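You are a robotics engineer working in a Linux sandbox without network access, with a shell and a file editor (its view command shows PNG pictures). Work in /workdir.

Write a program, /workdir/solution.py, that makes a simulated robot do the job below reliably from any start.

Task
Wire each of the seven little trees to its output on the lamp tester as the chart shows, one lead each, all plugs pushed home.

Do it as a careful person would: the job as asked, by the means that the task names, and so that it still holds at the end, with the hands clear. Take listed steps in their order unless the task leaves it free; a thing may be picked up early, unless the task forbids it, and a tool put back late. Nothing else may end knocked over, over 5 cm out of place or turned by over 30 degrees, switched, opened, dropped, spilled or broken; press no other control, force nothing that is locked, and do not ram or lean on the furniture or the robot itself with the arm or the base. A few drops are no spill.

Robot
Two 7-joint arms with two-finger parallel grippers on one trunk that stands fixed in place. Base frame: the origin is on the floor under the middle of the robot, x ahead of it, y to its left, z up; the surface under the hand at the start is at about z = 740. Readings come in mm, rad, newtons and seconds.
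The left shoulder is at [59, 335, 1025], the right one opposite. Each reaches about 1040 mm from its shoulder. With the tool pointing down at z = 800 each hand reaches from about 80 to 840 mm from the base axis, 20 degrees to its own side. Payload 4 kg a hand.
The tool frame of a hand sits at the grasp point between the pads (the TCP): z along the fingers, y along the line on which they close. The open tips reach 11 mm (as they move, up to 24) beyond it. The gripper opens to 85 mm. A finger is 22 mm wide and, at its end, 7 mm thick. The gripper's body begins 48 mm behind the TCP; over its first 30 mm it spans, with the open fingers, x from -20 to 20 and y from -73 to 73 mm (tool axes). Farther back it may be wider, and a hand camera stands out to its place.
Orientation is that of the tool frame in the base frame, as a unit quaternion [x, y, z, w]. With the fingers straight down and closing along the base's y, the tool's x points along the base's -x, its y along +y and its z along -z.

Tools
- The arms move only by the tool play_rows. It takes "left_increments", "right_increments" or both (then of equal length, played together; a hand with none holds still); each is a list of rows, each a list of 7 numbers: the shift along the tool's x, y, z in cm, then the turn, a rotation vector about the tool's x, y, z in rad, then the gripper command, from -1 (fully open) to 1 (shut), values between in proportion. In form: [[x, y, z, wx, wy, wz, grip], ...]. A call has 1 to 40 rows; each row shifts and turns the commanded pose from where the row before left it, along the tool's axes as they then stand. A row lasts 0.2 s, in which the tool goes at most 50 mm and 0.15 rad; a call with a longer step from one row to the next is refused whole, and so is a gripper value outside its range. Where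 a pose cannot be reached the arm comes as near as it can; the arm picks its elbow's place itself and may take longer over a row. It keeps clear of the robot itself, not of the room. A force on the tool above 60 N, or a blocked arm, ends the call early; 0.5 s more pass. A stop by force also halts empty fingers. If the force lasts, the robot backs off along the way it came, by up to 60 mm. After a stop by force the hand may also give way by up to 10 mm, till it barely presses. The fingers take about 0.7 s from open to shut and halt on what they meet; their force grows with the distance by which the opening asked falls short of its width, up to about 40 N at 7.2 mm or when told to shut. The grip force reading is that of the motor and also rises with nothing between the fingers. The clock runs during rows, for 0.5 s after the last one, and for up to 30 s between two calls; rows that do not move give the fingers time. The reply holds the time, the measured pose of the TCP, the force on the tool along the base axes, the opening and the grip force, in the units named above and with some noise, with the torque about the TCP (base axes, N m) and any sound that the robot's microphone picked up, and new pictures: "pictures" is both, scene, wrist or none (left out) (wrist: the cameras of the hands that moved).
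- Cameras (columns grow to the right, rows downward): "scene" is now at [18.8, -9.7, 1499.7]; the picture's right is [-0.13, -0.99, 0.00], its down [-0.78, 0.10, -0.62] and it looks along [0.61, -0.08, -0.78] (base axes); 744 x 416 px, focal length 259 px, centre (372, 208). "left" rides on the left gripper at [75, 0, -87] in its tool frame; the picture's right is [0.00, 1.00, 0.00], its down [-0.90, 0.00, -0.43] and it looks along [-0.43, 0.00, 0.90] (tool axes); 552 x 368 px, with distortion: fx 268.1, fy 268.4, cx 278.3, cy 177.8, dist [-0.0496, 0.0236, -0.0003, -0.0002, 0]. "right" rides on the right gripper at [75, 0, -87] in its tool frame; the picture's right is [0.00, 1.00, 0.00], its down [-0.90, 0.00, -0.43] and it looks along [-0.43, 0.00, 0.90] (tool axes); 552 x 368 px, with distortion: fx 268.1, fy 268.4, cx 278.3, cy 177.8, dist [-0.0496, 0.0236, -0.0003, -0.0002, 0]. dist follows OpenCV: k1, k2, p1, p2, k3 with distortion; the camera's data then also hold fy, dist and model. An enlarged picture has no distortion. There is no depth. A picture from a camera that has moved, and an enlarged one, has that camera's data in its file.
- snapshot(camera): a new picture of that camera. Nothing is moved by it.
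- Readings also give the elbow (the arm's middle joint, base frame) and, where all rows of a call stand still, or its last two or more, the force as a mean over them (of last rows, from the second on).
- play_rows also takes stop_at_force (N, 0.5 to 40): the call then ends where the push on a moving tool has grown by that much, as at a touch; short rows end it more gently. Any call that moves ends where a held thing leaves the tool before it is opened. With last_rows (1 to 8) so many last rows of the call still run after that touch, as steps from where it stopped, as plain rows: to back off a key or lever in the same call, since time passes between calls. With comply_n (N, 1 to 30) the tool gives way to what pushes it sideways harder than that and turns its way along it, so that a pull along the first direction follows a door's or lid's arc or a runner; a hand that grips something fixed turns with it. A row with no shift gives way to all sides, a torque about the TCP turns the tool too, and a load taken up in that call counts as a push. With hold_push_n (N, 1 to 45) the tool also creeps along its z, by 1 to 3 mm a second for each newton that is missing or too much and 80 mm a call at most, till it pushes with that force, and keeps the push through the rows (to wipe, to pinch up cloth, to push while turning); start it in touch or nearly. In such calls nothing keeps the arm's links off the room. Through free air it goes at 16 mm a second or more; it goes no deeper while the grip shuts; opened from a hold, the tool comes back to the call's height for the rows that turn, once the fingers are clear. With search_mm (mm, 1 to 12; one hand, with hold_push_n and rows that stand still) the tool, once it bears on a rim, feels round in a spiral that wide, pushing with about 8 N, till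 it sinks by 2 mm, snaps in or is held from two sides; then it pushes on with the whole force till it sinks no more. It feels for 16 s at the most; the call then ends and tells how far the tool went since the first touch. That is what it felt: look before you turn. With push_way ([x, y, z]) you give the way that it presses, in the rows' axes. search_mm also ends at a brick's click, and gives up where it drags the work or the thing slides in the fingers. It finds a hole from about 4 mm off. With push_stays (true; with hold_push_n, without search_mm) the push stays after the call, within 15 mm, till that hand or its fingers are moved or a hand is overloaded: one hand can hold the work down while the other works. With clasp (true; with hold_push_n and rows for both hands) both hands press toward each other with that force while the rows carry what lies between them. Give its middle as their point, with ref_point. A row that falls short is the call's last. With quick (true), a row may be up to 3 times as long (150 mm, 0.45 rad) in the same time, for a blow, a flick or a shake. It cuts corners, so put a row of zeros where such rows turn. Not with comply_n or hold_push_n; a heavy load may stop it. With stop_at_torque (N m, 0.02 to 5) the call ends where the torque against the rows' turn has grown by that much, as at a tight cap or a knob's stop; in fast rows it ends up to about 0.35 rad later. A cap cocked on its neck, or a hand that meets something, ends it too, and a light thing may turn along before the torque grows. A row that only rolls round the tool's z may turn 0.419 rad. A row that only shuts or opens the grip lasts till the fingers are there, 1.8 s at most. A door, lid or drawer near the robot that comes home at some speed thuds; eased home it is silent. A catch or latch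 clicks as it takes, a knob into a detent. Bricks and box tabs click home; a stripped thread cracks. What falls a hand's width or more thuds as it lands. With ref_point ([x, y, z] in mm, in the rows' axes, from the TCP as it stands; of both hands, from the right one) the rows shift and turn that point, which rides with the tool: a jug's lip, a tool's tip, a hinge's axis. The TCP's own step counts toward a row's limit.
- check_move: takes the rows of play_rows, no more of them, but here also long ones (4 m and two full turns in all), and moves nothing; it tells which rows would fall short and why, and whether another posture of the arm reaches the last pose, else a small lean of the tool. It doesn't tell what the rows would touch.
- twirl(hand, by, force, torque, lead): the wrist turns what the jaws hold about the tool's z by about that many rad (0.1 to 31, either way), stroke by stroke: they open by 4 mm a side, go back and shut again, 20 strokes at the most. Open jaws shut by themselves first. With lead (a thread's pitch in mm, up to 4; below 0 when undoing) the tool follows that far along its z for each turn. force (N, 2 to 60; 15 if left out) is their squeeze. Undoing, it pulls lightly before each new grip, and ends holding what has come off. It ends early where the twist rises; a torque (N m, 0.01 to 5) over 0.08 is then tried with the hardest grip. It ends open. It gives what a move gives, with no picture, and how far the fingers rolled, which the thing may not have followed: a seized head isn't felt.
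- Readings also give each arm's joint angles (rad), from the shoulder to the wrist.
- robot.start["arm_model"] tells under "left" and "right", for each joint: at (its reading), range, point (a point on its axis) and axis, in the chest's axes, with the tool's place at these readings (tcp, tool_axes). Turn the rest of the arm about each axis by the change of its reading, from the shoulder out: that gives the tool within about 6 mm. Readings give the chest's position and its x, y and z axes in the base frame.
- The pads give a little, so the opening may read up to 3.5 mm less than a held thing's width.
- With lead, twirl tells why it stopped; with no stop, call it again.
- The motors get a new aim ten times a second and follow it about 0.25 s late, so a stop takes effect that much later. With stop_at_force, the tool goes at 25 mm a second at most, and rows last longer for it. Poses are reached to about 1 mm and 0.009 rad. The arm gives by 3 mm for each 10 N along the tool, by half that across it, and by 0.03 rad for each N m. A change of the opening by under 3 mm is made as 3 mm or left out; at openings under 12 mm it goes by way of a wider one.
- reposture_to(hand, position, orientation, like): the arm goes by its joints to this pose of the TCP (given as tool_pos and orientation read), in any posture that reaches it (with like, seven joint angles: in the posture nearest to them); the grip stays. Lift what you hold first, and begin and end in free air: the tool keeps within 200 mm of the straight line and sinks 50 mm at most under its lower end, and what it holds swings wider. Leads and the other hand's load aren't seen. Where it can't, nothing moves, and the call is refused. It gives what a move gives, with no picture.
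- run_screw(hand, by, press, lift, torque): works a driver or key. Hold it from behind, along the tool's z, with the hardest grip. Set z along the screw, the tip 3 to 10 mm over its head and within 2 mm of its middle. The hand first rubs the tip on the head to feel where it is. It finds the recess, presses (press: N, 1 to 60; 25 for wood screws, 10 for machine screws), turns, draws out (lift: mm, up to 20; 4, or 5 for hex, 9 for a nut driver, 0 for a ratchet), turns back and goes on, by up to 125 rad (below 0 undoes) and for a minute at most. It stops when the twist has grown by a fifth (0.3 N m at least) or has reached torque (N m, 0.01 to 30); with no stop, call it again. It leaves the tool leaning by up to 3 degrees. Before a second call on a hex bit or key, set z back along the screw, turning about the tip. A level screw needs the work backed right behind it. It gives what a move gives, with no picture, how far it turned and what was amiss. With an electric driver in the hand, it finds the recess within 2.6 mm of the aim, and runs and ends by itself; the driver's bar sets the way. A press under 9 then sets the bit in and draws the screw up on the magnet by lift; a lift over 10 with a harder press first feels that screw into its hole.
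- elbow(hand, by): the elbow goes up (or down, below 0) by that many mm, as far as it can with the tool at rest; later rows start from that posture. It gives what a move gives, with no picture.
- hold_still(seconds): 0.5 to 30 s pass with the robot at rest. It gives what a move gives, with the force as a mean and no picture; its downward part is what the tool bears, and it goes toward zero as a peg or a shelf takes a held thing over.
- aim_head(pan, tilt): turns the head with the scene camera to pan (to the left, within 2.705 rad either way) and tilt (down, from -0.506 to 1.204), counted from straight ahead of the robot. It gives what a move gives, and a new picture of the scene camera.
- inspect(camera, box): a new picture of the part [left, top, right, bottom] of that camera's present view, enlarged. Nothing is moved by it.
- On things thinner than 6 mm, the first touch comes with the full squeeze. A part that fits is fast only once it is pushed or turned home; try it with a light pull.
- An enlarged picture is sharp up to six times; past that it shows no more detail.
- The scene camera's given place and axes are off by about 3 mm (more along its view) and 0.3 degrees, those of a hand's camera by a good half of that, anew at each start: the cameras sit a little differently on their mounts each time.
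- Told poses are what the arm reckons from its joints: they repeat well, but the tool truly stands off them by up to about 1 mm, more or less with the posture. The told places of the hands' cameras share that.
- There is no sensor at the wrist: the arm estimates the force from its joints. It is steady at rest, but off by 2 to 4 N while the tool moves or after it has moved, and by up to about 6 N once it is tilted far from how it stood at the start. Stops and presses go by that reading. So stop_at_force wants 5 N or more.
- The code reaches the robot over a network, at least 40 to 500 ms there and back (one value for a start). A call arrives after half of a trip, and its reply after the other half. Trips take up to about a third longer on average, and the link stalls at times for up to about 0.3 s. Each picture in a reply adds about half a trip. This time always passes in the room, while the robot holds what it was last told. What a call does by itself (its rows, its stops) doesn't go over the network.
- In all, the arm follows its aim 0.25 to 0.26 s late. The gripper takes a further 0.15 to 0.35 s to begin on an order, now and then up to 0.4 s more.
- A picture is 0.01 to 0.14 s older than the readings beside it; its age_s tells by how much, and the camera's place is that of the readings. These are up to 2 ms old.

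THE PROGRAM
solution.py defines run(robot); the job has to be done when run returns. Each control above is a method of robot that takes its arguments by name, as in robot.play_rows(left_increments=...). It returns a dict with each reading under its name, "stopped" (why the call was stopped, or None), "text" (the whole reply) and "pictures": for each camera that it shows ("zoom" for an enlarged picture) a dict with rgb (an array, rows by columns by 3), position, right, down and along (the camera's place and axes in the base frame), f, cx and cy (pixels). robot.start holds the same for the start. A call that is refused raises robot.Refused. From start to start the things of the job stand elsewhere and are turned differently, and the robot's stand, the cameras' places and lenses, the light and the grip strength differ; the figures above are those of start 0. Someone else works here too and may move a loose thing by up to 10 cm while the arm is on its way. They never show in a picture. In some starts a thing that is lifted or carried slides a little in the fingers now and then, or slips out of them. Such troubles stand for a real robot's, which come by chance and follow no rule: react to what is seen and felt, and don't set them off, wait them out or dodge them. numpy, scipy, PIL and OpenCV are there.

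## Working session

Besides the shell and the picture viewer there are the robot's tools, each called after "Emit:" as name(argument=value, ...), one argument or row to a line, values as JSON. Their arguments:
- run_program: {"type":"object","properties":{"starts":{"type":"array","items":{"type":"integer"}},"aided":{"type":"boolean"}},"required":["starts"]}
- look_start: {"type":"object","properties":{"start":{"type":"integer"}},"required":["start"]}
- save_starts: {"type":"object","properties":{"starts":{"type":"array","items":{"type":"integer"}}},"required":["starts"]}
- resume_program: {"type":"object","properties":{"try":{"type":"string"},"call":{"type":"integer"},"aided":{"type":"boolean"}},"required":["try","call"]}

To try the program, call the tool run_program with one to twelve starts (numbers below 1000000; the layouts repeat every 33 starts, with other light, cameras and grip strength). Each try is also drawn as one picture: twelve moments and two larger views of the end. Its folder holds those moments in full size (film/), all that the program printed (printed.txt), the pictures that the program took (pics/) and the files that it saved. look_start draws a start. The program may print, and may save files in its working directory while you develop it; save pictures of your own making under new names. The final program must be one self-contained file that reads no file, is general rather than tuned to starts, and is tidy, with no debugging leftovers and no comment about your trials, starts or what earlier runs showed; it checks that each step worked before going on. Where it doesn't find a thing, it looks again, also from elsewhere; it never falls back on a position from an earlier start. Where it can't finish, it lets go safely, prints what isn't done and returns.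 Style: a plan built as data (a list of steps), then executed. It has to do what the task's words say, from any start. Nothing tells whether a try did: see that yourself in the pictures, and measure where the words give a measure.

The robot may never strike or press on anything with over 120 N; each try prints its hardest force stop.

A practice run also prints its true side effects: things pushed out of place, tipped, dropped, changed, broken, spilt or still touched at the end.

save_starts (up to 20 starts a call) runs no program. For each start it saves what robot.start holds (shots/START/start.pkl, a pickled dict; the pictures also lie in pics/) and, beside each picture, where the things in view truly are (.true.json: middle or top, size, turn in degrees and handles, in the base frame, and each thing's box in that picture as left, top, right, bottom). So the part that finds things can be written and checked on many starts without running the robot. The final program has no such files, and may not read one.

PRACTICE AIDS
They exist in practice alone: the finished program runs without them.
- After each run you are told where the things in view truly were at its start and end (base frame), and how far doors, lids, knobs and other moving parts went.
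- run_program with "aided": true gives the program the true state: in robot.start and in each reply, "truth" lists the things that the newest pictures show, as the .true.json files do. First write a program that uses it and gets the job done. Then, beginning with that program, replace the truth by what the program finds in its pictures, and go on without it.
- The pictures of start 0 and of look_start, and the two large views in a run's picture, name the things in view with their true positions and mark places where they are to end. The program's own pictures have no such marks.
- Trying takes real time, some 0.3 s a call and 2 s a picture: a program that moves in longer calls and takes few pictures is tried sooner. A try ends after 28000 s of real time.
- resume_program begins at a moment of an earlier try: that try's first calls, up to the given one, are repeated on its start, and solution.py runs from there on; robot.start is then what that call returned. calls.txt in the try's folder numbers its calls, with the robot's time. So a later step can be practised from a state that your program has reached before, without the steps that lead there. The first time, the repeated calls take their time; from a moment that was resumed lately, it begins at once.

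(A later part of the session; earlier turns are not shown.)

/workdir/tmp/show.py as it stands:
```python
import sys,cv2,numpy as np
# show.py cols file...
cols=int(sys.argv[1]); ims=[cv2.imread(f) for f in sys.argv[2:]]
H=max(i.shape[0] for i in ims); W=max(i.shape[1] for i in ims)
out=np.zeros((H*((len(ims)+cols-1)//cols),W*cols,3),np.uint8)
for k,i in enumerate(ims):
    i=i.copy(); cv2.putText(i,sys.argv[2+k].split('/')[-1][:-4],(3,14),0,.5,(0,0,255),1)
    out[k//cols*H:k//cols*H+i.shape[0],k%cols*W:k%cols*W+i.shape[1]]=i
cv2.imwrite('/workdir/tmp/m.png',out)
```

```bash
cd /workdir/runs/005_start0/pics && python /workdir/tmp/show.py 3 001_left.png 007_left.png 009_left.png 001_right.png 007_right.png 009_right.png; sed -n 1,200p ../solution.py | tail -32; cd /workdir; python -c "
import pickle
r=pickle.load(open('runs/005_start0/a4.pkl','rb')); print(r['text']); print(r.keys())"
```

```text
            n=int(max(n,np.ceil(np.linalg.norm(np.array(p1)-p)/step),np.ceil(np.linalg.norm(Rot.from_matrix(R.T@R1).as_rotvec())/.14)))
        for h,(p1,R1,g) in T.items():
            p,R=s.cmd[h]; p1=np.array(p1,float); rv=Rot.from_matrix(R.T@R1).as_rotvec(); out=[]
            for i in range(n):
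                out.append([*(R.T@(p1-p)/n/10),*(rv/n),g]); R=R@Rot.from_rotvec(rv/n).as_matrix()
            out+=[[0,0,0,0,0,0,g]]*still
            kw[h+'_increments']=[[float(v) for v in r] for r in out]; s.cmd[h]=(p1,R1)
        s.r=s.robot.play_rows(**kw)
        for h in T:
            print(s.r['t'],h,np.round(s.cmd[h][0],1),s.r[h+'_tool_pos'],'F',s.r[h+'_force'],'w',s.r[h+'_grip_width'],s.r[h+'_grip_force'],s.r['stopped'],s.r[h+'_joint angles'])
            if s.r['stopped']: s.cmd[h]=pose(s.r,h)
        for l in s.r['text'].split('\n'):
            if not any(l.startswith(k) for k in ('left_','right_','chest','head','t:')): print('   ',l)
        return s.r
    def save(s,r,name):
        pickle.dump(r,open(name+'.pkl','wb'))
def run(robot):
    b=Bot(robot); rad=np.radians
    RL,RR=down(rad(91)),down(rad(-87))
    pl,pr=np.array([457,257,0.]),np.array([475,-224,0.]); Z=lambda z:np.array([0,0,z])
    b.go(left=(pl+Z(830),RL,G(28)),right=(pr+Z(830),RR,G(28)),pictures='wrist')
    b.go(left=(pl+Z(775),RL,G(28)),right=(pr+Z(775),RR,G(28)),pictures='wrist')
    b.go(left=(pl+Z(755),RL,G(28)),stop_at_force=6,step=2,still=0)
    b.go(left=(pl+Z(766),RL,G(28)),right=(pr+Z(766),RR,G(28)))
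    b.go(left=(pl+Z(766),RL,1),right=(pr+Z(766),RR,1),still=2)
    r=b.go(left=(pl+Z(840),RL,1),right=(pr+Z(840),RR,1),pictures='both'); b.save(r,'a1')
    r=robot.inspect(camera='scene',box=[250,140,490,280])
    r=b.go(left=([600,310,830],down(),1),right=([600,-3,830],down(),1),pictures='both'); b.save(r,'a2')
    r=b.go(left=([650,310,786.5],down(),1),right=([650,-3,785.5],down(),1),pictures='both'); b.save(r,'a3')
    r=robot.inspect(camera='left',box=[218,160,338,280]); b.save(r,'a4')
    r=robot.inspect(camera='right',box=[218,160,338,280]); b.save(r,'a5')
    r=robot.inspect(camera='scene',box=[250,140,490,280])
3.08 times; it has an f, cx and cy of its own
dict_keys(['stopped', 'text', '3.08 times; it has an f, cx and cy of its own', 'truth', 'pictures'])
```

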